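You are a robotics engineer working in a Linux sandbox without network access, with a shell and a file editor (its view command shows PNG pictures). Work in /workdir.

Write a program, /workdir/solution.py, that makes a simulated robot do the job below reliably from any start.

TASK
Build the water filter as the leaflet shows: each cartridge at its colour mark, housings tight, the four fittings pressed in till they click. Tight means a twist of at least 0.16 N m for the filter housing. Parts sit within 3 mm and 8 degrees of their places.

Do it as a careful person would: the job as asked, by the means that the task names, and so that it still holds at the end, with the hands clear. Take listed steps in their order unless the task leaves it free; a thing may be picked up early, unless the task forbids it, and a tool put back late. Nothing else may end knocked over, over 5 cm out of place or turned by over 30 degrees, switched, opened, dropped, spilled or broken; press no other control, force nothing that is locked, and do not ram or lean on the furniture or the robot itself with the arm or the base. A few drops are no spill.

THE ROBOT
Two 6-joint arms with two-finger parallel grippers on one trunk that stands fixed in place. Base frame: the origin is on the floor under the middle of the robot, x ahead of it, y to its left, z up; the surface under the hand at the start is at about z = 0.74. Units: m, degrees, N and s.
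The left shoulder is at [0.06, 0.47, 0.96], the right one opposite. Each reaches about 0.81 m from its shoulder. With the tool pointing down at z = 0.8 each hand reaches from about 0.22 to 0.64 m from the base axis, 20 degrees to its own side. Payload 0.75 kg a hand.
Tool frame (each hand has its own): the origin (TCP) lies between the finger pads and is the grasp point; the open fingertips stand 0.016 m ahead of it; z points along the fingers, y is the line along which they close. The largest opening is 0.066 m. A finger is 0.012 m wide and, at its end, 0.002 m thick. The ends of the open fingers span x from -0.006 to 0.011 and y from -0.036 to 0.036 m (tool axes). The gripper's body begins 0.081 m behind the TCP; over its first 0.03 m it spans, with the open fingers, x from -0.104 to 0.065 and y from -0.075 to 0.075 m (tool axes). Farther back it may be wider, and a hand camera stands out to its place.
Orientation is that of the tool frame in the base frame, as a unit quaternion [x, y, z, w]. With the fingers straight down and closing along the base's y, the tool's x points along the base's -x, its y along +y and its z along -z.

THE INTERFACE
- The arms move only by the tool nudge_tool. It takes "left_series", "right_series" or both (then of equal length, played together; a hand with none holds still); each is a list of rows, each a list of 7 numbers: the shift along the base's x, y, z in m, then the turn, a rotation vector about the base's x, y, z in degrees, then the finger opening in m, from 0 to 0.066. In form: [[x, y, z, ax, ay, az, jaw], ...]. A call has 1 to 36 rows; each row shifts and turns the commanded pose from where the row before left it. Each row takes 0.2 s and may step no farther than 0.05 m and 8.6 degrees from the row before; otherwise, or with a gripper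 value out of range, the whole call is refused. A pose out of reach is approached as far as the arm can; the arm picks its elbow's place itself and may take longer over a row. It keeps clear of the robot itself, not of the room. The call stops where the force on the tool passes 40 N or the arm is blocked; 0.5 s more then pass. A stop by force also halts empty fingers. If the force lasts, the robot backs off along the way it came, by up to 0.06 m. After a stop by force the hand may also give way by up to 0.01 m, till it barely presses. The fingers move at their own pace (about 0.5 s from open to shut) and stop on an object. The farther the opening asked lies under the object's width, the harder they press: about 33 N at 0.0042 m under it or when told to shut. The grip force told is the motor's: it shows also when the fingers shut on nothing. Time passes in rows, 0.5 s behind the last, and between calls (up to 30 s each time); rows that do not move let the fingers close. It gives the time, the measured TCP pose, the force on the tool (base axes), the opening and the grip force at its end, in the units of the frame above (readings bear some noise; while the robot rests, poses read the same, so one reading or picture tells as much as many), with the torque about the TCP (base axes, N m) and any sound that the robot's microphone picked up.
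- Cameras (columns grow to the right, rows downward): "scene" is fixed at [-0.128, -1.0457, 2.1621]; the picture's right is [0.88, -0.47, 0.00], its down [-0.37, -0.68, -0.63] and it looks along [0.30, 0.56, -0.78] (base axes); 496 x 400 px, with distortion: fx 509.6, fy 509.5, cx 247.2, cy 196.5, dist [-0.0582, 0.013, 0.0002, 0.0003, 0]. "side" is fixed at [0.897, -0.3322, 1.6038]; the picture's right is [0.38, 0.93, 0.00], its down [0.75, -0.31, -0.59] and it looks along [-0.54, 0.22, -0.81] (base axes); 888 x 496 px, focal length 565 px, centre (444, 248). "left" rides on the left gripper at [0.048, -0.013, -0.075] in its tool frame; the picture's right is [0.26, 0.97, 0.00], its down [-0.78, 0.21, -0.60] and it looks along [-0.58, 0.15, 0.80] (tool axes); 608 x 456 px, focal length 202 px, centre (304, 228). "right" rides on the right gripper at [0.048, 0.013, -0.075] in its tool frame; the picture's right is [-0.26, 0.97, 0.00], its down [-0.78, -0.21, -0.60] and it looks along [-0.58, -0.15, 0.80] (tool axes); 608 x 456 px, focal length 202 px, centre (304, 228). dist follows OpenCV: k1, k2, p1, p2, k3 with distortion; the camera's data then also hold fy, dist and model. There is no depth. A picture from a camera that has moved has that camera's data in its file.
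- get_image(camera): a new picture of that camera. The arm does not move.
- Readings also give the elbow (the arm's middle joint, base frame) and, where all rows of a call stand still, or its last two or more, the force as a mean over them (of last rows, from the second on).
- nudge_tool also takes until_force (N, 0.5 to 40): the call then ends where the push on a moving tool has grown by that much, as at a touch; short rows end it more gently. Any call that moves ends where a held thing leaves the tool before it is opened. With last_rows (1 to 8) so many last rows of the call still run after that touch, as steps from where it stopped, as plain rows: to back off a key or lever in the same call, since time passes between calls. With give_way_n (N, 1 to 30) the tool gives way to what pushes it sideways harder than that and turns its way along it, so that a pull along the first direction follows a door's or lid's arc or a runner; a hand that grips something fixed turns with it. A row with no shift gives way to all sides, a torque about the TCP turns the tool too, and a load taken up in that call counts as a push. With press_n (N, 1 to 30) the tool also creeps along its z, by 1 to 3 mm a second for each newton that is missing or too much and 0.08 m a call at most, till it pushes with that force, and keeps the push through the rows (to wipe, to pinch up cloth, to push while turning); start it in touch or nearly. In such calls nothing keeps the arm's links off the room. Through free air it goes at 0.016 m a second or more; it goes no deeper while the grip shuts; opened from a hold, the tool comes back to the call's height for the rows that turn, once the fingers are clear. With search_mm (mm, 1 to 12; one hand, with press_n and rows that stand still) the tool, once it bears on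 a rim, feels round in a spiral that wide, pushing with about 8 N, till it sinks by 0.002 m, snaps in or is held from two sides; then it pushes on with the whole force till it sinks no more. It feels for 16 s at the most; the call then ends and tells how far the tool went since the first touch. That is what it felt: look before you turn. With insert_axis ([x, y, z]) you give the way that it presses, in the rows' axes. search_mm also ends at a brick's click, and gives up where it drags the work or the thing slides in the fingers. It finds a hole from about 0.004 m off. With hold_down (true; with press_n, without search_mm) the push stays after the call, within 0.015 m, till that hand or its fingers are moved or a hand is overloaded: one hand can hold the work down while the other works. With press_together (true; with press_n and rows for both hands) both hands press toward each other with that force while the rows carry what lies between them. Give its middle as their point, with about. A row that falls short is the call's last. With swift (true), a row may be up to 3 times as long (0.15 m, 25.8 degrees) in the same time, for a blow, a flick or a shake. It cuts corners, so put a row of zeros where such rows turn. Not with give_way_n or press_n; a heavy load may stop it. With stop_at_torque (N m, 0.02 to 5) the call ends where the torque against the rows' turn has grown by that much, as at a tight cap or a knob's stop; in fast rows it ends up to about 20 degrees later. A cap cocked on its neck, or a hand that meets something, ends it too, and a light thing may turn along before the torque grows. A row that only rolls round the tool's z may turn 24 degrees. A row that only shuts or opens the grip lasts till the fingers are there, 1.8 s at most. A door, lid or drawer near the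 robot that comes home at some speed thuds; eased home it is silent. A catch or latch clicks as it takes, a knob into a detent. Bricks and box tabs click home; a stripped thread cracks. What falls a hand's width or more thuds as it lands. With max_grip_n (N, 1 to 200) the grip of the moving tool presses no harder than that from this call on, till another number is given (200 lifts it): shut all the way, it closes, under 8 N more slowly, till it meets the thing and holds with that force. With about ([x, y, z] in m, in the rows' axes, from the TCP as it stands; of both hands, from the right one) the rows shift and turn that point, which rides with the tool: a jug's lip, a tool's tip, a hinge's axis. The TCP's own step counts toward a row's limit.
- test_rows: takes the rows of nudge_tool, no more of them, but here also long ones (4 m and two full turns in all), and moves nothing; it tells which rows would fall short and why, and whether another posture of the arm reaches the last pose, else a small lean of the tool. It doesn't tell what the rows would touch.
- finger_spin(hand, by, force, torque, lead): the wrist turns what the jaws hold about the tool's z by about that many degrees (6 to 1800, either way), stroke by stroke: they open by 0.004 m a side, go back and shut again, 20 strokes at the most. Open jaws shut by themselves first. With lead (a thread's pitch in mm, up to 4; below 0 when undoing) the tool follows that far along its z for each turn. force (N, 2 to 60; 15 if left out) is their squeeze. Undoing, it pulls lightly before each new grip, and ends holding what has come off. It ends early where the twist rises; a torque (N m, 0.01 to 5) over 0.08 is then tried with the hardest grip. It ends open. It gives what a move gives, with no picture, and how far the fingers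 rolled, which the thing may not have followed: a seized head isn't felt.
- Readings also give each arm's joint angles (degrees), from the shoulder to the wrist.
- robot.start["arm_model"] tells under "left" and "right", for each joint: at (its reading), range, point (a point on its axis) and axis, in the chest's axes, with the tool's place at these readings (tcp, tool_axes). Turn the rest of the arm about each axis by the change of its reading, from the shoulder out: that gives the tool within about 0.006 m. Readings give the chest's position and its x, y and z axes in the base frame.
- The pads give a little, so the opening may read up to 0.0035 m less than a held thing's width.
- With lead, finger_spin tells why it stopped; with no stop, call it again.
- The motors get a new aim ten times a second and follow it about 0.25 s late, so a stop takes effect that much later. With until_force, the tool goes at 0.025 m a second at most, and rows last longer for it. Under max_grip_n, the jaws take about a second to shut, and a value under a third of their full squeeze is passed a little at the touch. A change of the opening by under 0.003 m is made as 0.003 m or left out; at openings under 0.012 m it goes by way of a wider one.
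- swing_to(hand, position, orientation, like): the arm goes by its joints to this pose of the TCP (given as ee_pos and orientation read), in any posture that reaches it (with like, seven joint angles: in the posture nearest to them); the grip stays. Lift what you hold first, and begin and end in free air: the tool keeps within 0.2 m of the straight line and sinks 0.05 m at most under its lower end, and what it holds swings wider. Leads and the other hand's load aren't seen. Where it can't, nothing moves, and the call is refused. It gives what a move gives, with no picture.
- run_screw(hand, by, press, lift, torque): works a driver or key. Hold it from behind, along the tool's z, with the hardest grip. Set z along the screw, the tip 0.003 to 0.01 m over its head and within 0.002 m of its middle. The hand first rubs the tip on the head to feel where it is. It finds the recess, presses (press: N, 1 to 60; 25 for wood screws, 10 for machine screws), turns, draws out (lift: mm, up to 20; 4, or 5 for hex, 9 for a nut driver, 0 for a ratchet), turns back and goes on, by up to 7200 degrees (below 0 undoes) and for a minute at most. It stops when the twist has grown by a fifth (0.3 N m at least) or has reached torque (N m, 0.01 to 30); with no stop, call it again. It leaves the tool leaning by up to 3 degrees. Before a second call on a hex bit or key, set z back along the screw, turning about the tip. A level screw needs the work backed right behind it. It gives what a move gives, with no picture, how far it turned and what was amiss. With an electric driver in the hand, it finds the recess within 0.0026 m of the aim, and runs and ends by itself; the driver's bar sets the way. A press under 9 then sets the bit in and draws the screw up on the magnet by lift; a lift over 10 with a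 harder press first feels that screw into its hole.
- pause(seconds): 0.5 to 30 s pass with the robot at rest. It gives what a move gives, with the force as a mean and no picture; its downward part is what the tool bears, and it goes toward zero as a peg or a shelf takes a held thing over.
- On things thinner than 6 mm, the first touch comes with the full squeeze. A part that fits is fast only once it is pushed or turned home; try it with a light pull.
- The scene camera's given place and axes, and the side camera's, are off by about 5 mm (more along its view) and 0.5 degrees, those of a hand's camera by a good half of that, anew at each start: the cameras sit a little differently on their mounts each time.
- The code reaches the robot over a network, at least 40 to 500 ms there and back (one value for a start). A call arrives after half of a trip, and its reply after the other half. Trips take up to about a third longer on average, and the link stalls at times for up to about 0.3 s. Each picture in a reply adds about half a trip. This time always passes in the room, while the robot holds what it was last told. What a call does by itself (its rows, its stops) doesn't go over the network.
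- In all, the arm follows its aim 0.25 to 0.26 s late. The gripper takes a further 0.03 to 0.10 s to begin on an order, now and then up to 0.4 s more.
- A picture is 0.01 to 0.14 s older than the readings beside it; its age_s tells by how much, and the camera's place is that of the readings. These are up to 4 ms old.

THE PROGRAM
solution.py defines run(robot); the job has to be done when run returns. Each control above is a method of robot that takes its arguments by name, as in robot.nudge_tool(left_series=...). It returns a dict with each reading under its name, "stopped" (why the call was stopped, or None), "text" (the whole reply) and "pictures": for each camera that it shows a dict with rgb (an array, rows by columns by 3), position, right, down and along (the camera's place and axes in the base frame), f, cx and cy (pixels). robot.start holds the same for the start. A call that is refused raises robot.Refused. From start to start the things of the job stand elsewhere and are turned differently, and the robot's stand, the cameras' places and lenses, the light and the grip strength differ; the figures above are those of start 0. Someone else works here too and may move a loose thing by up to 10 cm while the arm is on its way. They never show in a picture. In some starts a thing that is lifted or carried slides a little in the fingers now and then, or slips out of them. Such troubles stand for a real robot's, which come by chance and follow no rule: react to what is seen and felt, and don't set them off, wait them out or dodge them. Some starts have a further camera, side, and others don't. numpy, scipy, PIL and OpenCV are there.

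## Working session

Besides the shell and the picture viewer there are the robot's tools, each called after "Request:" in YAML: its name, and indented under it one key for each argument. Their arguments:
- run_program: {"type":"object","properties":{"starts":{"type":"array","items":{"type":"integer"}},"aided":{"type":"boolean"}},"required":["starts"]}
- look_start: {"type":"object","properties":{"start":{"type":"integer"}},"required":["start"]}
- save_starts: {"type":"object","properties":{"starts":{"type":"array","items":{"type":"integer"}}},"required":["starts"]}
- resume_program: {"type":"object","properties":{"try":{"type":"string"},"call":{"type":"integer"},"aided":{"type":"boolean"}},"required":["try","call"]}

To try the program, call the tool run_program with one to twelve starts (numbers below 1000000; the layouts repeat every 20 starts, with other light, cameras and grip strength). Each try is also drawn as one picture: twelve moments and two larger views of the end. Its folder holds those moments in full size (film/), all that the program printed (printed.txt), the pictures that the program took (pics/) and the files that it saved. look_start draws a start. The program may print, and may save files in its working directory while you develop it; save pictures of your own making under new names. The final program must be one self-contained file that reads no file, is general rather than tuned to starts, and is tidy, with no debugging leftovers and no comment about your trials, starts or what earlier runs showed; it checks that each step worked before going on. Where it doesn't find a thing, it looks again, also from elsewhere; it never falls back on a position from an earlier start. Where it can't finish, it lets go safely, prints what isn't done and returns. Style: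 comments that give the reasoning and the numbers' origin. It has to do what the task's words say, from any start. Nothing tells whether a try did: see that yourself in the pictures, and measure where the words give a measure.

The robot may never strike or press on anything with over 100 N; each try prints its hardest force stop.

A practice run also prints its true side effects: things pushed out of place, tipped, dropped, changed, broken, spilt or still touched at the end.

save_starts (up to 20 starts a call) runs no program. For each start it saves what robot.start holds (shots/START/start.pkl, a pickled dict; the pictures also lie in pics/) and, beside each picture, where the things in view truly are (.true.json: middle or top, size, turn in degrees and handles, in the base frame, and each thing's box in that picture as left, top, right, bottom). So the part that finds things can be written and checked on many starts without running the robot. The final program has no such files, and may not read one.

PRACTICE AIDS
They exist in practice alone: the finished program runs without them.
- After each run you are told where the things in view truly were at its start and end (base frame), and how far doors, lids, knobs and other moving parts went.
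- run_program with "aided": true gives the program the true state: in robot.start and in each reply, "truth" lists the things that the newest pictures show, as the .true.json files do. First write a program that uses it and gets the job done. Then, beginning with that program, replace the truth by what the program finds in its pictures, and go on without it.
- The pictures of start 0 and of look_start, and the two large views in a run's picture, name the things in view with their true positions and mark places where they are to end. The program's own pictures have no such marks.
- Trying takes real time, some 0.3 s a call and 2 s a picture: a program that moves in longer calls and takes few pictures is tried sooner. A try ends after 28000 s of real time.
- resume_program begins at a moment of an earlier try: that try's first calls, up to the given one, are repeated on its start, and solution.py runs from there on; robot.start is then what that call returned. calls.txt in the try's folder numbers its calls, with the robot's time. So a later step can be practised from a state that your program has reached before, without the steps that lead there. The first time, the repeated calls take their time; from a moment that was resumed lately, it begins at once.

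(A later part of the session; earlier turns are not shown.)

Request:
run_program:
  starts: [20,25,29,31,38,21,22,32,26,36,35,27]
  aided: true

```text
start 20: the program ran to its end; ended at 603 s after 216 calls; force stops 0; side effects: none; picture: runs/030_start20/film.png
truly, at the start (base frame, m): housing seal middle [0.321, -0.002, 0.765], turned -90.0 degrees; white sediment cartridge middle [0.425, 0.189, 0.793], turned 14.0 degrees; blue end plug middle [0.3, 0.262, 0.763], turned -130.0 degrees; housing seal middle [0.321, -0.09, 0.765], turned -90.0 degrees; black carbon cartridge middle [0.409, 0.321, 0.793], turned 151.0 degrees; blue end plug middle [0.364, 0.055, 0.763], turned -105.0 degrees; housing seal middle [0.321, -0.178, 0.765], turned -90.0 degrees; orange scale cartridge middle [0.431, 0.128, 0.793], turned -18.0 degrees; blue end plug middle [0.387, 0.249, 0.763], turned 130.0 degrees; filter housing middle [0.504, 0.13, 0.779], turned -89.0 degrees; filter housing middle [0.539, 0.252, 0.779], turned -1.0 degrees; filter housing middle [0.469, -0.311, 0.779], turned 57.0 degrees; chrome spout middle [0.511, -0.43, 0.822], turned -90.0 degrees; black handwheel middle [0.386, -0.117, 0.761], turned -110.0 degrees; inlet elbow middle [0.326, -0.454, 0.759], turned 94.0 degrees; flow meter middle [0.367, -0.317, 0.769], turned 68.0 degrees
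truly, at the end (base frame, m): housing seal middle [0.32, -0.002, 0.765], turned -90.0 degrees; white sediment cartridge middle [0.424, 0.188, 0.793], turned 14.0 degrees; blue end plug middle [0.3, 0.262, 0.763], turned -130.0 degrees; housing seal middle [0.32, -0.09, 0.765], turned -90.0 degrees; black carbon cartridge middle [0.506, -0.066, 0.829], turned 30.0 degrees; blue end plug middle [0.506, -0.066, 0.871], turned -113.0 degrees; housing seal middle [0.505, -0.066, 0.787], turned -100.0 degrees; orange scale cartridge middle [0.43, 0.127, 0.793], turned -18.0 degrees; blue end plug middle [0.386, 0.248, 0.763], turned 130.0 degrees; filter housing middle [0.504, 0.13, 0.779], turned -89.0 degrees; filter housing middle [0.538, 0.251, 0.779], turned -1.0 degrees; filter housing middle [0.506, -0.066, 0.84], turned 161.0 degrees; chrome spout middle [0.511, -0.431, 0.822], turned -89.0 degrees; black handwheel middle [0.456, -0.225, 0.801], turned -70.0 degrees; inlet elbow middle [0.325, -0.454, 0.759], turned 94.0 degrees; flow meter middle [0.366, -0.317, 0.769], turned 68.0 degrees

start 25: the program ran to its end; ended at 486 s after 199 calls; force stops 0; side effects: none; picture: runs/030_start25/film.png
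truly, at the start (base frame, m): housing seal middle [0.321, 0.098, 0.765], turned -90.0 degrees; white sediment cartridge middle [0.376, 0.313, 0.793], turned 51.0 degrees; blue end plug middle [0.444, 0.231, 0.763], turned 15.0 degrees; housing seal middle [0.321, 0.01, 0.765], turned -90.0 degrees; black carbon cartridge middle [0.424, 0.411, 0.793], turned -153.0 degrees; blue end plug middle [0.308, 0.247, 0.763], turned -36.0 degrees; housing seal middle [0.321, -0.078, 0.765], turned -90.0 degrees; orange scale cartridge middle [0.381, 0.182, 0.793], turned 178.0 degrees; blue end plug middle [0.333, 0.176, 0.763], turned -105.0 degrees; filter housing middle [0.511, 0.235, 0.8], turned -90.0 degrees; filter housing middle [0.505, 0.321, 0.779], turned 30.0 degrees; filter housing middle [0.558, -0.207, 0.777], turned 50.0 degrees; chrome spout middle [0.511, -0.33, 0.822], turned -90.0 degrees; black handwheel middle [0.466, -0.192, 0.761], turned 129.0 degrees; inlet elbow middle [0.466, -0.273, 0.759], turned -89.0 degrees; flow meter middle [0.368, -0.179, 0.769], turned 7.0 degrees
truly, at the end (base frame, m): housing seal middle [0.508, 0.126, 0.787], turned -26.0 degrees; white sediment cartridge middle [0.508, 0.126, 0.829], turned 46.0 degrees; blue end plug middle [0.444, 0.231, 0.763], turned 15.0 degrees; housing seal middle [0.321, 0.01, 0.765], turned -90.0 degrees; black carbon cartridge middle [0.424, 0.411, 0.793], turned -153.0 degrees; blue end plug middle [0.508, 0.126, 0.871], turned 50.0 degrees; housing seal middle [0.321, -0.078, 0.765], turned -90.0 degrees; orange scale cartridge middle [0.381, 0.182, 0.793], turned 178.0 degrees; blue end plug middle [0.333, 0.176, 0.763], turned -105.0 degrees; filter housing middle [0.508, 0.126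, 0.84], turned -56.0 degrees; filter housing middle [0.505, 0.321, 0.779], turned 30.0 degrees; filter housing middle [0.558, -0.206, 0.777], turned 50.0 degrees; chrome spout middle [0.511, -0.33, 0.822], turned -90.0 degrees; black handwheel middle [0.462, -0.121, 0.801], turned 134.0 degrees; inlet elbow middle [0.465, -0.273, 0.759], turned -88.0 degrees; flow meter middle [0.368, -0.179, 0.769], turned 7.0 degrees

start 29: the program ran to its end; ended at 687 s after 318 calls; force stops 0; side effects: none; picture: runs/030_start29/film.png
truly, at the start (base frame, m): housing seal middle [0.421, 0.148, 0.765], turned -90.0 degrees; white sediment cartridge middle [0.508, 0.349, 0.793], turned -90.0 degrees; blue end plug middle [0.641, 0.349, 0.763], turned -93.0 degrees; housing seal middle [0.421, 0.06, 0.765], turned -90.0 degrees; black carbon cartridge middle [0.488, 0.457, 0.793], turned 22.0 degrees; blue end plug middle [0.419, 0.34, 0.763], turned 66.0 degrees; housing seal middle [0.421, -0.028, 0.765], turned -90.0 degrees; orange scale cartridge middle [0.527, 0.294, 0.793], turned 105.0 degrees; blue end plug middle [0.394, 0.392, 0.763], turned -20.0 degrees; filter housing middle [0.611, 0.285, 0.8], turned -90.0 degrees; filter housing middle [0.579, 0.421, 0.779], turned 76.0 degrees; filter housing middle [0.562, -0.257, 0.779], turned 0.0 degrees; chrome spout middle [0.611, -0.28, 0.822], turned -90.0 degrees; black handwheel middle [0.664, -0.186, 0.761], turned -142.0 degrees; inlet elbow middle [0.5, 0.148, 0.759], turned -67.0 degrees; flow meter middle [0.58, -0.188, 0.769], turned 80.0 degrees
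truly, at the end (base frame, m): housing seal middle [0.601, 0.004, 0.787], turned -59.0 degrees; white sediment cartridge middle [0.508, 0.349, 0.793], turned -90.0 degrees; blue end plug middle [0.641, 0.349, 0.763], turned -93.0 degrees; housing seal middle [0.421, 0.06, 0.765], turned -90.0 degrees; black carbon cartridge middle [0.488, 0.457, 0.793], turned 21.0 degrees; blue end plug middle [0.419, 0.34, 0.763], turned 66.0 degrees; housing seal middle [0.421, -0.028, 0.765], turned -90.0 degrees; orange scale cartridge middle [0.601, 0.004, 0.829], turned -22.0 degrees; blue end plug middle [0.601, 0.004, 0.871], turned -6.0 degrees; filter housing middle [0.601, 0.004, 0.849], turned -162.0 degrees; filter housing middle [0.579, 0.421, 0.779], turned 76.0 degrees; filter housing middle [0.562, -0.257, 0.779], turned 0.0 degrees; chrome spout middle [0.611, -0.28, 0.822], turned -89.0 degrees; black handwheel middle [0.664, -0.186, 0.761], turned -142.0 degrees; inlet elbow middle [0.5, 0.148, 0.759], turned -67.0 degrees; flow meter middle [0.58, -0.188, 0.769], turned 80.0 degrees

start 31: the program ran to its end; ended at 633 s after 286 calls; force stops 0; side effects: none; picture: runs/030_start31/film.png
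truly, at the start (base frame, m): housing seal middle [0.421, 0.048, 0.765], turned -90.0 degrees; white sediment cartridge middle [0.547, 0.268, 0.793], turned 172.0 degrees; blue end plug middle [0.499, 0.075, 0.763], turned 106.0 degrees; housing seal middle [0.421, -0.04, 0.765], turned -90.0 degrees; black carbon cartridge middle [0.526, 0.368, 0.793], turned -79.0 degrees; blue end plug middle [0.504, 0.185, 0.763], turned 175.0 degrees; housing seal middle [0.421, -0.128, 0.765], turned -90.0 degrees; orange scale cartridge middle [0.443, 0.124, 0.793], turned -133.0 degrees; blue end plug middle [0.549, 0.185, 0.763], turned 90.0 degrees; filter housing middle [0.64, 0.205, 0.779], turned 31.0 degrees; filter housing middle [0.611, 0.285, 0.8], turned -90.0 degrees; filter housing middle [0.666, -0.31, 0.777], turned -144.0 degrees; chrome spout middle [0.611, -0.38, 0.822], turned -90.0 degrees; black handwheel middle [0.513, -0.305, 0.761], turned -105.0 degrees; inlet elbow middle [0.414, -0.363, 0.759], turned 90.0 degrees; flow meter middle [0.383, -0.191, 0.769], turned -129.0 degrees
truly, at the end (base frame, m): housing seal middle [0.421, 0.048, 0.765], turned -90.0 degrees; white sediment cartridge middle [0.547, 0.268, 0.793], turned 172.0 degrees; blue end plug middle [0.601, -0.008, 0.871], turned 99.0 degrees; housing seal middle [0.421, -0.04, 0.765], turned -90.0 degrees; black carbon cartridge middle [0.601, -0.008, 0.829], turned -87.0 degrees; blue end plug middle [0.504, 0.185, 0.763], turned 175.0 degrees; housing seal middle [0.601, -0.008, 0.787], turned 15.0 degrees; orange scale cartridge middle [0.443, 0.124, 0.793], turned -133.0 degrees; blue end plug middle [0.549, 0.185, 0.763], turned 90.0 degrees; filter housing middle [0.64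, 0.205, 0.779], turned 31.0 degrees; filter housing middle [0.601, -0.008, 0.849], turned -34.0 degrees; filter housing middle [0.666, -0.311, 0.777], turned -144.0 degrees; chrome spout middle [0.611, -0.38, 0.822], turned -90.0 degrees; black handwheel middle [0.513, -0.305, 0.761], turned -105.0 degrees; inlet elbow middle [0.414, -0.363, 0.759], turned 90.0 degrees; flow meter middle [0.383, -0.191, 0.769], turned -129.0 degrees

start 38: the program ran to its end; ended at 595 s after 223 calls; force stops 0; side effects: none; picture: runs/030_start38/film.png
truly, at the start (base frame, m): housing seal middle [0.421, 0.048, 0.765], turned -90.0 degrees; white sediment cartridge middle [0.508, 0.249, 0.793], turned -90.0 degrees; blue end plug middle [0.444, 0.257, 0.763], turned -35.0 degrees; housing seal middle [0.421, -0.04, 0.765], turned -90.0 degrees; black carbon cartridge middle [0.433, 0.355, 0.793], turned 163.0 degrees; blue end plug middle [0.652, 0.295, 0.763], turned -29.0 degrees; housing seal middle [0.421, -0.128, 0.765], turned -90.0 degrees; orange scale cartridge middle [0.49, 0.164, 0.793], turned 168.0 degrees; blue end plug middle [0.391, 0.215, 0.763], turned -122.0 degrees; filter housing middle [0.645, 0.182, 0.778], turned 63.0 degrees; filter housing middle [0.593, 0.289, 0.779], turned 34.0 degrees; filter housing middle [0.607, -0.27, 0.779], turned 15.0 degrees; chrome spout middle [0.611, -0.38, 0.822], turned -90.0 degrees; black handwheel middle [0.507, -0.408, 0.761], turned 32.0 degrees; inlet elbow middle [0.492, 0.051, 0.759], turned 137.0 degrees; flow meter middle [0.667, -0.342, 0.769], turned -164.0 degrees
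truly, at the end (base frame, m): housing seal middle [0.594, 0.087, 0.787], turned -64.0 degrees; white sediment cartridge middle [0.595, 0.087, 0.829], turned -36.0 degrees; blue end plug middle [0.443, 0.258, 0.763], turned -35.0 degrees; housing seal middle [0.42, -0.039, 0.765], turned -90.0 degrees; black carbon cartridge middle [0.432, 0.356, 0.793], turned 164.0 degrees; blue end plug middle [0.651, 0.296, 0.763], turned -29.0 degrees; housing seal middle [0.42, -0.127, 0.765], turned -90.0 degrees; orange scale cartridge middle [0.489, 0.165, 0.793], turned 169.0 degrees; blue end plug middle [0.595, 0.087, 0.871], turned -169.0 degrees; filter housing middle [0.645, 0.183, 0.778], turned 63.0 degrees; filter housing middle [0.595, 0.087, 0.84], turned 143.0 degrees; filter housing middle [0.606, -0.269, 0.779], turned 15.0 degrees; chrome spout middle [0.611, -0.379, 0.822], turned -89.0 degrees; black handwheel middle [0.506, -0.407, 0.761], turned 33.0 degrees; inlet elbow middle [0.491, 0.051, 0.759], turned 137.0 degrees; flow meter middle [0.666, -0.341, 0.769], turned -164.0 degrees

start 21: the program ran to its end; ended at 777 s after 280 calls; force stops 0; side effects: none; picture: runs/030_start21/film.png
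truly, at the start (base frame, m): housing seal middle [0.321, 0.198, 0.765], turned -90.0 degrees; white sediment cartridge middle [0.408, 0.399, 0.793], turned -90.0 degrees; blue end plug middle [0.328, 0.259, 0.763], turned -14.0 degrees; housing seal middle [0.321, 0.11, 0.765], turned -90.0 degrees; black carbon cartridge middle [0.408, 0.473, 0.793], turned -90.0 degrees; blue end plug middle [0.628, 0.369, 0.752], turned 168.0 degrees; housing seal middle [0.321, 0.022, 0.765], turned -90.0 degrees; orange scale cartridge middle [0.392, 0.289, 0.793], turned 79.0 degrees; blue end plug middle [0.452, 0.308, 0.763], turned -161.0 degrees; filter housing middle [0.511, 0.335, 0.8], turned -90.0 degrees; filter housing middle [0.556, 0.437, 0.777], turned -98.0 degrees; filter housing middle [0.627, -0.297, 0.768], turned 124.0 degrees; chrome spout middle [0.511, -0.23, 0.822], turned -90.0 degrees; black handwheel middle [0.399, 0.024, 0.761], turned -86.0 degrees; inlet elbow middle [0.349, -0.156, 0.759], turned 124.0 degrees; flow meter middle [0.564, -0.094, 0.769], turned -60.0 degrees
truly, at the end (base frame, m): housing seal middle [0.51, 0.136, 0.787], turned -29.0 degrees; white sediment cartridge middle [0.408, 0.399, 0.793], turned -90.0 degrees; blue end plug middle [0.328, 0.259, 0.763], turned -14.0 degrees; housing seal middle [0.511, 0.223, 0.787], turned -53.0 degrees; black carbon cartridge middle [0.408, 0.473, 0.793], turned -90.0 degrees; blue end plug middle [0.628, 0.369, 0.752], turned 168.0 degrees; housing seal middle [0.51, 0.05, 0.787], turned -67.0 degrees; orange scale cartridge middle [0.392, 0.289, 0.793], turned 79.0 degrees; blue end plug middle [0.452, 0.308, 0.763], turned -161.0 degrees; filter housing middle [0.511, 0.335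, 0.8], turned -90.0 degrees; filter housing middle [0.556, 0.437, 0.777], turned -98.0 degrees; filter housing middle [0.627, -0.297, 0.768], turned 124.0 degrees; chrome spout middle [0.545, -0.012, 0.778], turned -44.0 degrees; black handwheel middle [0.462, -0.024, 0.801], turned -75.0 degrees; inlet elbow middle [0.348, -0.156, 0.759], turned 123.0 degrees; flow meter middle [0.563, -0.094, 0.769], turned -60.0 degrees

start 22: the program ran to its end; ended at 652 s after 254 calls; force stops 0; side effects: none; picture: runs/030_start22/film.png
truly, at the start (base frame, m): housing seal middle [0.321, 0.148, 0.765], turned -90.0 degrees; white sediment cartridge middle [0.44, 0.374, 0.793], turned -171.0 degrees; blue end plug middle [0.363, 0.207, 0.763], turned 105.0 degrees; housing seal middle [0.321, 0.06, 0.765], turned -90.0 degrees; black carbon cartridge middle [0.41, 0.538, 0.758], turned 0.0 degrees; blue end plug middle [0.636, 0.415, 0.752], turned -7.0 degrees; housing seal middle [0.321, -0.028, 0.765], turned -90.0 degrees; orange scale cartridge middle [0.408, 0.275, 0.793], turned -90.0 degrees; blue end plug middle [0.308, 0.346, 0.762], turned 22.0 degrees; filter housing middle [0.511, 0.285, 0.8], turned -90.0 degrees; filter housing middle [0.511, 0.385, 0.8], turned -90.0 degrees; filter housing middle [0.535, -0.162, 0.779], turned 48.0 degrees; chrome spout middle [0.511, -0.28, 0.822], turned -90.0 degrees; black handwheel middle [0.425, -0.249, 0.761], turned -24.0 degrees; inlet elbow middle [0.38, -0.034, 0.759], turned -171.0 degrees; flow meter middle [0.363, -0.088, 0.769], turned -8.0 degrees
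truly, at the end (base frame, m): housing seal middle [0.506, 0.086, 0.787], turned -151.0 degrees; white sediment cartridge middle [0.439, 0.373, 0.793], turned -171.0 degrees; blue end plug middle [0.36, 0.207, 0.763], turned 105.0 degrees; housing seal middle [0.507, 0.174, 0.787], turned -45.0 degrees; black carbon cartridge middle [0.41, 0.538, 0.758], turned 0.0 degrees; blue end plug middle [0.636, 0.415, 0.752], turned -7.0 degrees; housing seal middle [0.506, -0.001, 0.787], turned -147.0 degrees; orange scale cartridge middle [0.406, 0.274, 0.793], turned -91.0 degrees; blue end plug middle [0.306, 0.346, 0.762], turned 22.0 degrees; filter housing middle [0.509, 0.283, 0.8], turned -90.0 degrees; filter housing middle [0.51, 0.383, 0.8], turned -90.0 degrees; filter housing middle [0.531, -0.162, 0.778], turned 47.0 degrees; chrome spout middle [0.52, -0.104, 0.856], turned -87.0 degrees; black handwheel middle [0.457, -0.073, 0.801], turned -21.0 degrees; inlet elbow middle [0.438, 0.131, 0.805], turned -90.0 degrees; flow meter middle [0.446, 0.043, 0.801], turned -96.0 degrees

start 32: the program ran to its end; ended at 620 s after 224 calls; force stops 0; side effects: none; picture: runs/030_start32/film.png
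truly, at the start (base frame, m): housing seal middle [0.321, 0.048, 0.765], turned -90.0 degrees; white sediment cartridge middle [0.411, 0.269, 0.793], turned 22.0 degrees; blue end plug middle [0.351, 0.131, 0.763], turned 59.0 degrees; housing seal middle [0.321, -0.04, 0.765], turned -90.0 degrees; black carbon cartridge middle [0.343, 0.357, 0.793], turned 11.0 degrees; blue end plug middle [0.593, 0.22, 0.753], turned 90.0 degrees; housing seal middle [0.321, -0.128, 0.765], turned -90.0 degrees; orange scale cartridge middle [0.408, 0.175, 0.793], turned -90.0 degrees; blue end plug middle [0.353, 0.288, 0.763], turned 80.0 degrees; filter housing middle [0.511, 0.185, 0.8], turned -90.0 degrees; filter housing middle [0.511, 0.285, 0.8], turned -90.0 degrees; filter housing middle [0.552, -0.275, 0.778], turned 101.0 degrees; chrome spout middle [0.511, -0.38, 0.822], turned -90.0 degrees; black handwheel middle [0.38, -0.248, 0.761], turned 165.0 degrees; inlet elbow middle [0.434, -0.274, 0.759], turned 141.0 degrees; flow meter middle [0.447, -0.333, 0.769], turned 165.0 degrees
truly, at the end (base frame, m): housing seal middle [0.51, 0.075, 0.787], turned -124.0 degrees; white sediment cartridge middle [0.411, 0.269, 0.793], turned 22.0 degrees; blue end plug middle [0.351, 0.131, 0.763], turned 59.0 degrees; housing seal middle [0.509, -0.099, 0.787], turned 112.0 degrees; black carbon cartridge middle [0.343, 0.357, 0.793], turned 11.0 degrees; blue end plug middle [0.593, 0.22, 0.753], turned 90.0 degrees; housing seal middle [0.51, -0.012, 0.787], turned 104.0 degrees; orange scale cartridge middle [0.408, 0.175, 0.793], turned -90.0 degrees; blue end plug middle [0.353, 0.288, 0.763], turned 80.0 degrees; filter housing middle [0.511, 0.185, 0.8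], turned -90.0 degrees; filter housing middle [0.511, 0.285, 0.8], turned -90.0 degrees; filter housing middle [0.552, -0.275, 0.778], turned 101.0 degrees; chrome spout middle [0.524, -0.203, 0.856], turned -89.0 degrees; black handwheel middle [0.462, -0.172, 0.801], turned 156.0 degrees; inlet elbow middle [0.441, 0.032, 0.804], turned -89.0 degrees; flow meter middle [0.45, -0.056, 0.801], turned -90.0 degrees

start 26: the program ran to its end; ended at 984 s after 387 calls; force stops 4, the hardest at 40 N; side effects: filter spout is still touched; filter spout does not stay where it was left; picture: runs/030_start26/film.png
truly, at the start (base frame, m): housing seal middle [0.371, 0.148, 0.765], turned -90.0 degrees; white sediment cartridge middle [0.52, 0.377, 0.793], turned -94.0 degrees; blue end plug middle [0.412, 0.367, 0.763], turned -79.0 degrees; housing seal middle [0.371, 0.06, 0.765], turned -90.0 degrees; black carbon cartridge middle [0.469, 0.449, 0.793], turned -96.0 degrees; blue end plug middle [0.466, 0.33, 0.763], turned -108.0 degrees; housing seal middle [0.371, -0.028, 0.765], turned -90.0 degrees; orange scale cartridge middle [0.437, 0.262, 0.793], turned 158.0 degrees; blue end plug middle [0.337, 0.397, 0.763], turned -8.0 degrees; filter housing middle [0.584, 0.296, 0.779], turned -2.0 degrees; filter housing middle [0.612, 0.391, 0.778], turned 76.0 degrees; filter housing middle [0.561, -0.165, 0.8], turned -90.0 degrees; chrome spout middle [0.561, -0.28, 0.822], turned -90.0 degrees; black handwheel middle [0.318, -0.231, 0.755], turned 26.0 degrees; inlet elbow middle [0.503, -0.183, 0.759], turned 71.0 degrees; flow meter middle [0.405, -0.306, 0.769], turned 162.0 degrees
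truly, at the end (base frame, m): housing seal middle [0.368, 0.148, 0.765], turned -91.0 degrees; white sediment cartridge middle [0.519, 0.375, 0.793], turned -95.0 degrees; blue end plug middle [0.411, 0.366, 0.763], turned -80.0 degrees; housing seal middle [0.367, 0.06, 0.765], turned -91.0 degrees; black carbon cartridge middle [0.469, 0.448, 0.793], turned -97.0 degrees; blue end plug middle [0.465, 0.329, 0.763], turned -108.0 degrees; housing seal middle [0.367, -0.028, 0.765], turned -91.0 degrees; orange scale cartridge middle [0.435, 0.261, 0.793], turned 157.0 degrees; blue end plug middle [0.337, 0.397, 0.763], turned -8.0 degrees; filter housing middle [0.428, 0.174, 0.8], turned -155.0 degrees; filter housing middle [0.614, 0.42, 0.777], turned 85.0 degrees; filter housing middle [0.555, -0.167, 0.8], turned -91.0 degrees; chrome spout middle [0.572, -0.105, 0.859], turned -90.0 degrees; black handwheel middle [0.312, -0.23, 0.755], turned 24.0 degrees; inlet elbow middle [0.497, 0.103, 0.791], turned -160.0 degrees; flow meter middle [0.474, 0.022, 0.799], turned -55.0 degrees

start 36: the program ran to its end; ended at 724 s after 309 calls; force stops 0; side effects: filter seal0 is still touched; picture: runs/030_start36/film.png
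truly, at the start (base frame, m): housing seal middle [0.371, 0.148, 0.765], turned -90.0 degrees; white sediment cartridge middle [0.476, 0.332, 0.793], turned -179.0 degrees; blue end plug middle [0.43, 0.188, 0.763], turned -31.0 degrees; housing seal middle [0.371, 0.06, 0.765], turned -90.0 degrees; black carbon cartridge middle [0.402, 0.467, 0.793], turned -108.0 degrees; blue end plug middle [0.636, 0.297, 0.751], turned -167.0 degrees; housing seal middle [0.371, -0.028, 0.765], turned -90.0 degrees; orange scale cartridge middle [0.39, 0.286, 0.793], turned 170.0 degrees; blue end plug middle [0.385, 0.368, 0.763], turned -146.0 degrees; filter housing middle [0.561, 0.285, 0.8], turned -90.0 degrees; filter housing middle [0.537, 0.392, 0.779], turned -37.0 degrees; filter housing middle [0.526, -0.224, 0.779], turned -13.0 degrees; chrome spout middle [0.561, -0.28, 0.822], turned -90.0 degrees; black handwheel middle [0.444, 0.048, 0.761], turned -33.0 degrees; inlet elbow middle [0.376, -0.228, 0.759], turned 11.0 degrees; flow meter middle [0.683, -0.211, 0.758], turned -171.0 degrees
truly, at the end (base frame, m): housing seal middle [0.444, 0.425, 0.785], turned 83.0 degrees; white sediment cartridge middle [0.475, 0.331, 0.793], turned -180.0 degrees; blue end plug middle [0.427, 0.187, 0.763], turned -32.0 degrees; housing seal middle [0.367, 0.06, 0.765], turned -90.0 degrees; black carbon cartridge middle [0.402, 0.466, 0.793], turned -109.0 degrees; blue end plug middle [0.636, 0.297, 0.751], turned -167.0 degrees; housing seal middle [0.367, -0.028, 0.765], turned -90.0 degrees; orange scale cartridge middle [0.388, 0.285, 0.793], turned 170.0 degrees; blue end plug middle [0.384, 0.368, 0.763], turned -146.0 degrees; filter housing middle [0.559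, 0.283, 0.8], turned -90.0 degrees; filter housing middle [0.536, 0.39, 0.779], turned -38.0 degrees; filter housing middle [0.515, -0.225, 0.778], turned -13.0 degrees; chrome spout middle [0.566, -0.101, 0.856], turned -88.0 degrees; black handwheel middle [0.503, -0.072, 0.801], turned -58.0 degrees; inlet elbow middle [0.49, 0.131, 0.803], turned -91.0 degrees; flow meter middle [0.488, 0.044, 0.801], turned -88.0 degrees

start 35: the program ran to its end; ended at 401 s after 156 calls; force stops 0; side effects: filter meter is still touched; picture: runs/030_start35/film.png
truly, at the start (base frame, m): housing seal middle [0.371, 0.198, 0.765], turned -90.0 degrees; white sediment cartridge middle [0.428, 0.419, 0.793], turned -1.0 degrees; blue end plug middle [0.392, 0.33, 0.763], turned 9.0 degrees; housing seal middle [0.371, 0.11, 0.765], turned -90.0 degrees; black carbon cartridge middle [0.439, 0.51, 0.793], turned 51.0 degrees; blue end plug middle [0.308, 0.346, 0.753], turned -93.0 degrees; housing seal middle [0.371, 0.022, 0.765], turned -90.0 degrees; orange scale cartridge middle [0.458, 0.325, 0.793], turned -90.0 degrees; blue end plug middle [0.343, 0.414, 0.763], turned -164.0 degrees; filter housing middle [0.628, 0.354, 0.776], turned 35.0 degrees; filter housing middle [0.592, 0.453, 0.778], turned 20.0 degrees; filter housing middle [0.476, -0.133, 0.779], turned 71.0 degrees; chrome spout middle [0.561, -0.23, 0.822], turned -90.0 degrees; black handwheel middle [0.434, -0.214, 0.761], turned 162.0 degrees; inlet elbow middle [0.509, -0.251, 0.759], turned -177.0 degrees; flow meter middle [0.609, -0.218, 0.769], turned -42.0 degrees
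truly, at the end (base frame, m): housing seal middle [0.371, 0.198, 0.765], turned -90.0 degrees; white sediment cartridge middle [0.428, 0.419, 0.793], turned -1.0 degrees; blue end plug middle [0.392, 0.33, 0.763], turned 9.0 degrees; housing seal middle [0.371, 0.11, 0.765], turned -90.0 degrees; black carbon cartridge middle [0.439, 0.51, 0.793], turned 51.0 degrees; blue end plug middle [0.308, 0.346, 0.753], turned -93.0 degrees; housing seal middle [0.371, 0.022, 0.765], turned -90.0 degrees; orange scale cartridge middle [0.458, 0.325, 0.793], turned -90.0 degrees; blue end plug middle [0.343, 0.414, 0.763], turned -164.0 degrees; filter housing middle [0.628, 0.354, 0.776], turned 35.0 degrees; filter housing middle [0.592, 0.453, 0.778], turned 20.0 degrees; filter housing middle [0.476, -0.133, 0.779], turned 71.0 degrees; chrome spout middle [0.583, -0.223, 0.822], turned -53.0 degrees; black handwheel middle [0.434, -0.214, 0.761], turned 162.0 degrees; inlet elbow middle [0.492, 0.182, 0.804], turned -90.0 degrees; flow meter middle [0.608, -0.219, 0.796], turned -42.0 degrees

start 27: the program ran to its end; ended at 780 s after 308 calls; force stops 0; side effects: filter base is still touched; filter seal2 is still touched; picture: runs/030_start27/film.png
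truly, at the start (base frame, m): housing seal middle [0.321, 0.198, 0.765], turned -90.0 degrees; white sediment cartridge middle [0.408, 0.399, 0.793], turned -90.0 degrees; blue end plug middle [0.583, 0.327, 0.752], turned 172.0 degrees; housing seal middle [0.321, 0.11, 0.765], turned -90.0 degrees; black carbon cartridge middle [0.304, 0.468, 0.793], turned 36.0 degrees; blue end plug middle [0.348, 0.391, 0.763], turned -52.0 degrees; housing seal middle [0.321, 0.022, 0.765], turned -90.0 degrees; orange scale cartridge middle [0.408, 0.325, 0.793], turned -90.0 degrees; blue end plug middle [0.645, 0.385, 0.752], turned -83.0 degrees; filter housing middle [0.511, 0.335, 0.8], turned -90.0 degrees; filter housing middle [0.511, 0.435, 0.8], turned -90.0 degrees; filter housing middle [0.472, -0.124, 0.779], turned 38.0 degrees; chrome spout middle [0.511, -0.23, 0.822], turned -90.0 degrees; black handwheel middle [0.348, -0.269, 0.761], turned 15.0 degrees; inlet elbow middle [0.546, -0.193, 0.759], turned 1.0 degrees; flow meter middle [0.374, -0.215, 0.769], turned 96.0 degrees
truly, at the end (base frame, m): housing seal middle [0.51, 0.139, 0.787], turned -42.0 degrees; white sediment cartridge middle [0.408, 0.399, 0.793], turned -90.0 degrees; blue end plug middle [0.583, 0.327, 0.752], turned 172.0 degrees; housing seal middle [0.51, 0.226, 0.787], turned -48.0 degrees; black carbon cartridge middle [0.304, 0.468, 0.793], turned 36.0 degrees; blue end plug middle [0.348, 0.391, 0.763], turned -52.0 degrees; housing seal middle [0.51, 0.052, 0.806], turned 39.0 degrees; orange scale cartridge middle [0.408, 0.325, 0.793], turned -90.0 degrees; blue end plug middle [0.645, 0.385, 0.752], turned -83.0 degrees; filter housing middle [0.511, 0.335, 0.8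], turned -90.0 degrees; filter housing middle [0.511, 0.435, 0.8], turned -90.0 degrees; filter housing middle [0.472, -0.124, 0.779], turned 38.0 degrees; chrome spout middle [0.518, -0.051, 0.856], turned -102.0 degrees; black handwheel middle [0.462, -0.022, 0.801], turned 110.0 degrees; inlet elbow middle [0.441, 0.182, 0.804], turned -90.0 degrees; flow meter middle [0.45, 0.094, 0.801], turned -91.0 degrees
```

```bash
cd /workdir; for k in 20 25 29 31 38 21 22 32 26 36 35 27; do echo "== $k: $(grep -h 'DONE\|FAILED\|TROUBLE\|LATE\|ABORT\|TAMP\|GONE\|STOP' runs/030_start$k/log.txt | cut -d' ' -f3- | cut -c1-48 | tr '\n' ';')"; done
```

```text
== 20: DONE sea0 in 74;DONE bla3 in 37;DONE plu6 in 34;TROUBLE the housing does not get tight;TROUBLE the housing does not get tight;TROUBLE the housing does not get tight;TROUBLE the housing does not get tight;TROUBLE the housing does not get tight;FAILED hou9 the housing does not get tight;DONE han15 in 27;
== 25:   TAMP q0.64 [-0.7 -0.5 9.0 0.4 6.6 -42.3] T-B[0;DONE sea1 in 102;DONE whi4 in 28;DONE plu7 in 38;  sent l {'may_stop': True, 'stop_at_torque': 0.;  sent l {'may_stop': True, 'stop_at_torque': 0.;  sent l {'may_stop': True, 'stop_at_torque': 0.;DONE hou10 in 184;DONE han15 in 41;
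== 29:   TAMP q0.72 [-0.5 -0.3 16.0 27.4 5.5 -155.0] T-;TROUBLE the seal does not sit right;  TAMP q0.74 [-0.7 -1.0 14.7 33.1 0.6 -137.1] T-;TROUBLE the seal does not sit right;  TAMP q0.65 [0.5 -0.0 15.6 25.4 4.6 -135.0] T-B;TROUBLE the seal does not sit right;  TAMP q0.74 [0.7 -1.2 13.8 33.9 9.1 -174.4] T-B;TROUBLE the seal does not sit right;  TAMP q0.76 [-0.2 0.2 16.0 26.5 6.0 -149.2] T-B;TROUBLE the seal does not sit right;FAILED sea2 the seal does not sit right;DONE ora5 in 36;DONE plu8 in 38;LATE;
== 31:   TAMP q0.72 [1.6 -0.2 16.0 9.1 18.7 -51.1] T-B[;TROUBLE the seal does not sit right;  TAMP q0.77 [1.5 0.6 14.2 0.1 25.3 -85.9] T-B[-;TROUBLE the seal does not sit right;  TAMP q0.53 [1.2 0.4 15.3 -0.6 17.7 42.3] T-B[-;TROUBLE the seal does not sit right;  TAMP q0.48 [4.2 3.1 0.0 -0.0 0.1 1.2] T-B[-5.6;DONE sea0 in 362;DONE bla3 in 72;DONE plu6 in 40;LATE;
== 38:   TAMP q0.51 [0.6 -2.6 13.7 28.6 -0.0 -93.5] T-B;TROUBLE the seal does not sit right;DONE sea1 in 186;DONE whi4 in 34;DONE plu7 in 26;LATE;
== 21: DONE sea0 in 77;  TAMP q0.51 [-0.7 -0.4 14.1 6.8 7.2 -86.0] T-B[;TROUBLE the seal does not sit right;TROUBLE the seal slipped out of the fingers;TROUBLE the seal slipped out of the fingers;TROUBLE the seal slipped out of the fingers;TROUBLE no room to grasp the seal;TROUBLE no room to bring the seal to its place;FAILED sea1 no room to bring the seal to its pla;DONE sea2 in 80;DONE han15 in 39;TROUBLE the spout slipped out of the fingers;TROUBLE the spout is not to be found;LATE;
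== 22:   GONE plug T-B[2.4 -3.8 -0.9] t56/0;DONE sea0 in 122;DONE sea1 in 70;  TAMP q0.20 [-0.4 0.4 -0.0 -0.0 0.0 0.0] T-B[0.;DONE sea2 in 89;DONE han15 in 49;DONE spo14 in 71;DONE met13 in 50;DONE elb12 in 91;
== 32: TROUBLE out of the right arm's reach;DONE sea0 in 165;DONE sea1 in 53;DONE sea2 in 70;DONE han15 in 40;DONE elb12 in 65;DONE met13 in 59;DONE spo14 in 58;
== 26: TROUBLE the left arm stopped: stopped in row 5 (;TROUBLE the left arm stopped: stopped in row 6 (;TROUBLE the left arm stopped: stopped in row 6 (;TROUBLE the elbow is not to be found;TROUBLE no room to grasp the elbow;TROUBLE no room to bring the elbow to its place;FAILED elb12 no room to bring the elbow to its p;  sent r {'may_stop': True}  STOP stopped in row;TROUBLE the meter did not click;TROUBLE no room to grasp the meter;TROUBLE the meter slipped out of the fingers;TROUBLE the meter is not to be found;TROUBLE the meter is not to be found;TROUBLE the meter is not to be found;FAILED met13 the meter is not to be found;LATE;
== 36: TROUBLE the elbow did not click;TROUBLE the elbow did not click;TROUBLE the elbow did not click;TROUBLE the elbow did not click;TROUBLE the elbow did not click;FAILED elb12 the elbow did not click;DONE met13 in 183;DONE spo14 in 78;DONE han15 in 37;TROUBLE out of the left arm's reach;LATE;
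== 35: DONE elb12 in 100;TROUBLE no room to grasp the meter;TROUBLE no free way for the arm;TROUBLE no free way for the arm;TROUBLE no free way for the arm;TROUBLE no free way for the arm;TROUBLE no free way for the arm;FAILED met13 no free way for the arm;TROUBLE no free way for the arm;ABORT Traceback (most recent call last):;  try: job.do(*step); L('DONE',S.tag,'in %.0f'%(;
== 27: TROUBLE no room to grasp the elbow;DONE elb12 in 164;DONE met13 in 76;DONE spo14 in 181;DONE han15 in 42;DONE sea0 in 76;  TAMP q0.29 [-0.2 0.2 0.6 1.5 3.0 -47.8] T-B[0.;DONE sea1 in 59;LATE;
```

```bash
cd /workdir && for k in 20 25 38; do echo "== $k"; grep -h 'sweep\|ramp\|tight\|STOP\|stroke\|^#[0-9]* t[0-9]*     T-B\|heard' runs/030_start$k/log.txt | cut -c1-150 | tail -42; done
```

```text
== 20
#109 t258   stroke right lean 35 z 82 angle 135
#115 t278   sweep 0+136 Tz 0.08 F [-8.0 -9.2 2.1] w51.6 T-B[0.1 0.1 -1.0] t0/0 y27/0 slip [0.2 -0.3 0.1]
#118 t291   sweep 136+135 Tz 0.09 F [-5.8 -8.3 0.9] w51.7 T-B[-0.1 0.1 -2.0] t0/0 y-108/0 slip [0.4 -0.3 0.1]
#121 t305   sweep 271+135 Tz 0.1 F [-6.6 -8.1 1.4] w51.6 T-B[-0.1 0.3 -3.0] t0/0 y117/0 slip [0.4 -0.5 0.0]
#124 t318   sweep 406+135 Tz 0.11 F [-7.6 -8.8 0.3] w51.5 T-B[-0.1 0.3 -4.0] t0/0 y-17/0 slip [0.4 -0.5 0.0]
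#127 t332   sweep 541+135 Tz 0.14 F [-7.0 -8.3 1.3] w51.5 T-B[-0.1 0.4 -5.0] t0/0 y-152/0 slip [0.3 -0.6 0.0]
#130 t346   sweep 675+135 Tz 0.14 F [-6.1 -8.3 1.3] w51.5 T-B[-0.1 0.4 -7.0] t0/0 y73/-0 slip [0.3 -0.6 -0.0]
#133 t359   sweep 811+135 Tz 0.1 F [-3.2 -3.8 4.5] w51.5 T-B[-0.1 0.3 -8.0] t0/0 y-62/-0 slip [0.3 -0.5 -0.1]
#136 t370   sweep 946+84 Tz 0.11 F [-4.3 -7.0 3.5] w51.3 T-B[-0.1 0.5 -8.0] t0/0 y-146/-0 slip [0.3 -0.6 -0.1]
#139 t384   sweep 1030+50 Tz 0.34 F [-2.1 -4.7 1.9] w51.6 T-B[-0.2 0.7 -9.0] t0/0 y165/-0 slip [0.3 -0.8 -0.2]
#142 t397   sweep 1079+49 Tz 0.46 F [3.0 0.6 1.4] w48.8 T-B[-5.0 0.6 -5.0] t3/0 y162/-0 slip [0.1 -0.7 -0.2]
#145 t410   sweep 1128+49 Tz 0.57 F [3.3 0.8 1.4] w48.5 T-B[-5.9 -0.3 -5.0] t4/0 y162/-0 slip [0.0 -0.8 -0.3]
#148 t424   sweep 1177+49 Tz 0.57 F [1.9 -0.6 1.0] w48.5 T-B[-5.7 0.0 -5.0] t3/0 y162/-0 slip [-0.2 -1.1 -0.4]
#151 t437   sweep 1226+49 Tz 0.68 F [2.4 1.0 1.7] w48.5 T-B[-5.5 0.4 -5.0] t4/0 y162/-0 slip [-0.4 -1.5 -0.5]
#154 t449   sweep 1274+49 Tz 0.62 F [2.4 0.3 1.4] w48.5 T-B[-5.3 -0.2 -5.0] t3/0 y162/-1 slip [-0.8 -1.8 -0.6]
#157 t463   sweep 1323+49 Tz 0.6 F [2.3 0.5 1.2] w48.5 T-B[-4.9 0.2 -5.0] t3/0 y162/-1 slip [-1.1 -2.2 -0.6]
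#160 t476   sweep 1372+49 Tz 0.58 F [1.4 -0.7 1.7] w48.5 T-B[-6.4 0.4 -5.0] t3/0 y162/-1 slip [-1.6 -2.4 -0.6]
#163 t489   sweep 1420+49 Tz 0.53 F [2.6 0.1 2.1] w48.4 T-B[-5.1 -0.2 -5.0] t3/0 y161/-1 slip [-2.0 -2.8 -0.7]
#166 t502   sweep 1470+49 Tz 0.56 F [2.0 0.1 2.0] w48.4 T-B[-5.8 0.2 -5.0] t3/0 y161/-1 slip [-2.3 -3.1 -0.8]
#169 t516   sweep 1518+49 Tz 0.43 F [5.6 3.6 0.7] w48.5 T-B[-5.5 0.5 -5.0] t3/0 y161/-1 slip [-2.7 -3.4 -0.9]
#172 t530   sweep 1567+49 Tz 0.52 F [4.4 1.3 0.7] w48.4 T-B[-5.8 -0.3 -5.0] t3/0 y161/-1 slip [-3.3 -3.7 -0.8]
#172 t530 TROUBLE the housing does not get tight
#175 t534   stroke right lean 30 z 82 angle 135
#178 t541 TROUBLE the housing does not get tight
#181 t545   stroke right lean 30 z 82 angle 135
#184 t550 TROUBLE the housing does not get tight
#187 t554   stroke right lean 30 z 82 angle 135
#190 t559 TROUBLE the housing does not get tight
#193 t563   stroke right lean 30 z 82 angle 135
#196 t568 TROUBLE the housing does not get tight
#196 t568 FAILED hou9 the housing does not get tight
#213 t595   sent r {'may_stop': True}  {'heard': 'snap'}
== 25
#128 t290   stroke left lean 0 z 80 angle 210
#134 t310   sweep 0+210 Tz 0.12 F [6.9 -5.3 0.7] w51.5 T-B[0.0 -1.5 -2.0] t0/0 y94/0 slip [0.3 0.3 0.0]
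#138 t329   sweep 210+210 Tz 0.08 F [8.4 -6.0 2.5] w52.1 T-B[0.1 -1.7 -3.0] t0/0 y-115/0 slip [0.2 0.5 0.0]
#142 t347   sweep 420+210 Tz 0.11 F [6.6 -4.6 -0.1] w52.1 T-B[0.2 -1.7 -5.0] t0/0 y35/-0 slip [0.1 0.5 -0.0]
#147 t359   sent l {'may_stop': True, 'stop_at_torque': 0.5, 'max_grip_n': 200}  STOP stopped in row 5 (left hand): the torque grew by the amount aske
#147 t359   sweep 629+4 Tz 0.1 F [-3.2 1.2 -0.1] w51.5 T-B[-0.8 -1.8 -5.0] t0/0 y31/-0 slip [-0.0 0.6 -0.0]
#148 t362   sweep 633+3 Tz 0.07 F [-1.9 2.2 2.0] w51.5 T-B[0.2 -0.8 -5.0] t0/0 y28/-0 slip [-0.0 0.6 -0.0]
#148 t362   tight False
#152 t374   sent l {'may_stop': True, 'stop_at_torque': 0.5, 'max_grip_n': 200}  STOP stopped in row 31 (left hand): the torque grew by the amount ask
#152 t374   sweep 633+200 Tz -0.03 F [-4.4 2.9 0.0] w51.8 T-B[0.3 -1.0 -7.0] t0/0 y-172/-0 slip [-0.1 0.8 -0.0]
#153 t376   sweep 834+3 Tz 0.1 F [10.1 -8.0 -0.2] w51.8 T-B[0.3 -1.0 -7.0] t0/0 y-175/-0 slip [-0.1 0.8 -0.0]
#153 t376   tight False
#156 t392   sweep 834+196 Tz 0.11 F [3.7 -2.9 0.7] w51.5 T-B[-0.5 -1.1 -8.0] t0/0 y-11/-0 slip [-0.3 0.9 -0.0]
#160 t407   sent l {'may_stop': True, 'stop_at_torque': 0.2, 'max_grip_n': 20}  STOP stopped in row 19 (left hand): the torque grew by the amount aske
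#160 t407   sweep 1030+36 Tz -0.03 F [-3.1 0.6 0.4] w52.5 T-B[-1.3 -1.1 -9.0] t0/0 y-48/0 slip [-0.2 0.9 0.1]
#161 t409   sweep 1066+2 Tz 0.37 F [-2.1 0.3 2.1] w52.5 T-B[-1.3 -1.1 -9.0] t0/0 y-50/0 slip [-0.2 0.9 0.1]
#161 t409   tight True
#162 t412   sweep 1066+4 Tz 0.34 F [3.6 -2.9 7.6] w52.1 T-B[-1.3 -1.1 -9.0] t0/0 y-54/0 slip [-0.2 0.9 0.1]
#162 t412    ramp 1 0.34 [-0.3 -0.7 0.6 -0.0 0.0 -6.5]
#163 t415   sweep 1066+3 Tz 0.6 F [3.4 -3.4 0.4] w52.1 T-B[-1.3 -1.1 -9.0] t0/0 y-56/0 slip [-0.2 0.9 0.1]
#163 t415    ramp 2 0.6 [-0.9 -0.3 0.9 -0.1 0.2 -9.8]
#164 t415     T-B[-0.9 -1.3 -9.0] t0/0 y-56/0 [-0.4 1.1 0.2]
#165 t418   sweep 1066+4 Tz 0.43 F [7.8 -6.2 -0.2] w51.8 T-B[-0.9 -1.3 -9.0] t0/0 y-56/0 slip [-0.4 1.1 0.2]
#165 t418    ramp 3 0.43 [-0.6 -1.3 0.8 -0.3 -0.2 -14.2]
#166 t420   sweep 1066+3 Tz 0.85 F [-2.4 -0.4 3.0] w51.5 T-B[-0.9 -1.3 -9.0] t0/0 y-56/0 slip [-0.4 1.1 0.2]
#166 t420    ramp 4 0.85 [-0.5 -1.6 0.8 -0.3 -0.1 -17.5]
#167 t420     T-B[-0.7 -1.5 -9.0] t0/0 y-56/0 [-0.5 1.2 0.3]
#168 t423   sweep 1066+4 Tz 0.86 F [1.9 -3.8 -0.3] w51.8 T-B[-0.7 -1.5 -9.0] t0/0 y-56/0 slip [-0.5 1.2 0.3]
#168 t423    ramp 5 0.86 [-0.9 -1.7 1.0 -0.4 -0.2 -21.2]
#169 t426   sweep 1066+4 Tz 0.84 F [-1.1 0.1 4.3] w52.1 T-B[-0.7 -1.5 -9.0] t0/0 y-56/0 slip [-0.5 1.2 0.3]
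#169 t426    ramp 6 0.84 [-1.0 -1.3 0.8 -0.3 -0.1 -25.2]
#170 t426     T-B[-0.7 -1.5 -9.0] t0/0 y-56/0 [-0.5 1.2 0.3]
#171 t429   sweep 1066+5 Tz 0.65 F [-5.0 2.5 1.4] w52.1 T-B[-0.7 -1.5 -9.0] t0/0 y-56/0 slip [-0.5 1.2 0.3]
#171 t429    ramp 7 0.65 [-1.1 -1.6 0.9 -0.1 0.0 -29.8]
#172 t432   sweep 1066+4 Tz 0.51 F [6.9 -6.1 0.3] w52.1 T-B[-0.7 -1.5 -9.0] t0/0 y-56/0 slip [-0.5 1.2 0.3]
#172 t432    ramp 8 0.51 [-1.6 -0.6 0.9 -0.2 -0.2 -34.1]
#173 t432     T-B[-0.7 -1.6 -9.0] t0/0 y-56/0 [-0.5 1.3 0.3]
#196 t477   sent r {'may_stop': True}  {'heard': 'snap'}
== 38
#161 t363   stroke left lean 40 z 82 angle 90
#167 t380   sweep 0+90 Tz 0.1 F [-7.9 2.6 1.9] w51.7 T-B[-0.1 -0.6 -1.0] t0/0 y50/0 slip [-0.2 0.4 0.2]
#170 t391   sweep 90+89 Tz 0.1 F [-7.3 2.5 0.7] w51.7 T-B[-0.0 -0.9 -1.0] t0/0 y-40/0 slip [-0.2 0.6 0.3]
#173 t402   sweep 179+90 Tz 0.08 F [-7.4 3.0 0.9] w51.9 T-B[-0.2 -1.3 -2.0] t0/0 y-130/0 slip [-0.1 1.0 0.3]
#176 t413   sweep 269+90 Tz 0.1 F [-6.8 2.4 0.8] w51.5 T-B[0.1 -0.4 -3.0] t0/0 y139/0 slip [-0.1 1.1 0.4]
#179 t424   sweep 359+89 Tz 0.09 F [-6.4 3.2 1.7] w51.7 T-B[0.4 -0.6 -4.0] t0/0 y49/1 slip [-0.2 1.3 0.5]
#182 t435   sweep 448+90 Tz 0.11 F [-6.9 2.5 1.3] w51.7 T-B[0.6 -0.9 -4.0] t0/0 y-41/1 slip [-0.2 1.5 0.6]
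#185 t446   sweep 538+90 Tz 0.11 F [-6.7 2.0 2.3] w51.7 T-B[-0.3 -1.0 -5.0] t0/0 y-131/1 slip [-0.2 1.6 0.7]
#188 t457   sweep 628+90 Tz 0.08 F [-6.6 2.8 1.7] w51.7 T-B[-0.1 -1.1 -6.0] t0/0 y139/1 slip [-0.2 1.7 0.7]
#191 t468   sweep 717+89 Tz 0.11 F [-6.2 2.3 2.5] w51.5 T-B[0.2 -1.3 -7.0] t0/0 y49/1 slip [-0.2 1.9 0.8]
#194 t479   sweep 807+90 Tz 0.08 F [-9.9 4.4 2.4] w51.7 T-B[-0.0 -0.5 -7.0] t0/0 y-42/1 slip [-0.1 2.1 0.8]
#197 t490   sweep 897+90 Tz 0.14 F [-6.7 2.6 0.8] w51.5 T-B[0.4 -0.8 -8.0] t0/0 y-132/1 slip [-0.2 2.4 1.0]
#200 t499   sweep 986+43 Tz 0.08 F [-5.3 2.5 3.1] w51.7 T-B[0.5 -0.9 -8.0] t0/0 y-176/1 slip [-0.1 2.5 1.0]
#203 t512   sweep 1030+49 Tz 0.6 F [-4.0 1.1 1.4] w51.9 T-B[0.4 -1.1 -9.0] t0/0 y141/1 slip [-0.1 2.6 1.0]
#206 t524   sweep 1079+50 Tz 0.51 F [2.5 -5.3 0.1] w49.0 T-B[-4.6 -0.1 -6.0] t3/0 y141/1 slip [-0.1 2.6 1.0]
#209 t537   sweep 1129+50 Tz 0.47 F [0.0 -3.9 -0.3] w48.8 T-B[-5.9 0.3 -6.0] t2/0 y141/1 slip [-0.5 3.2 1.2]
#212 t551   sweep 1179+49 Tz 0.49 F [2.0 -4.4 -0.8] w48.5 T-B[-6.4 3.3 -8.0] t1/0 y142/1 slip [-1.5 4.1 1.4]
#215 t564   sweep 1228+50 Tz 0.41 F [-0.6 -3.4 -0.2] w48.6 T-B[-5.7 2.6 -8.0] t1/0 y142/2 slip [-2.6 4.8 1.7]
#218 t577   sweep 1278+49 Tz 0.65 F [1.7 -3.2 -1.6] w48.6 T-B[-5.0 2.5 -8.0] t1/0 y142/2 slip [-3.7 5.8 2.0]
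#221 t590   sweep 1327+49 Tz 0.47 F [-1.4 -1.6 -0.2] w48.3 T-B[-5.8 3.5 -9.0] t0/0 y143/2 slip [-4.6 6.7 2.2]
```

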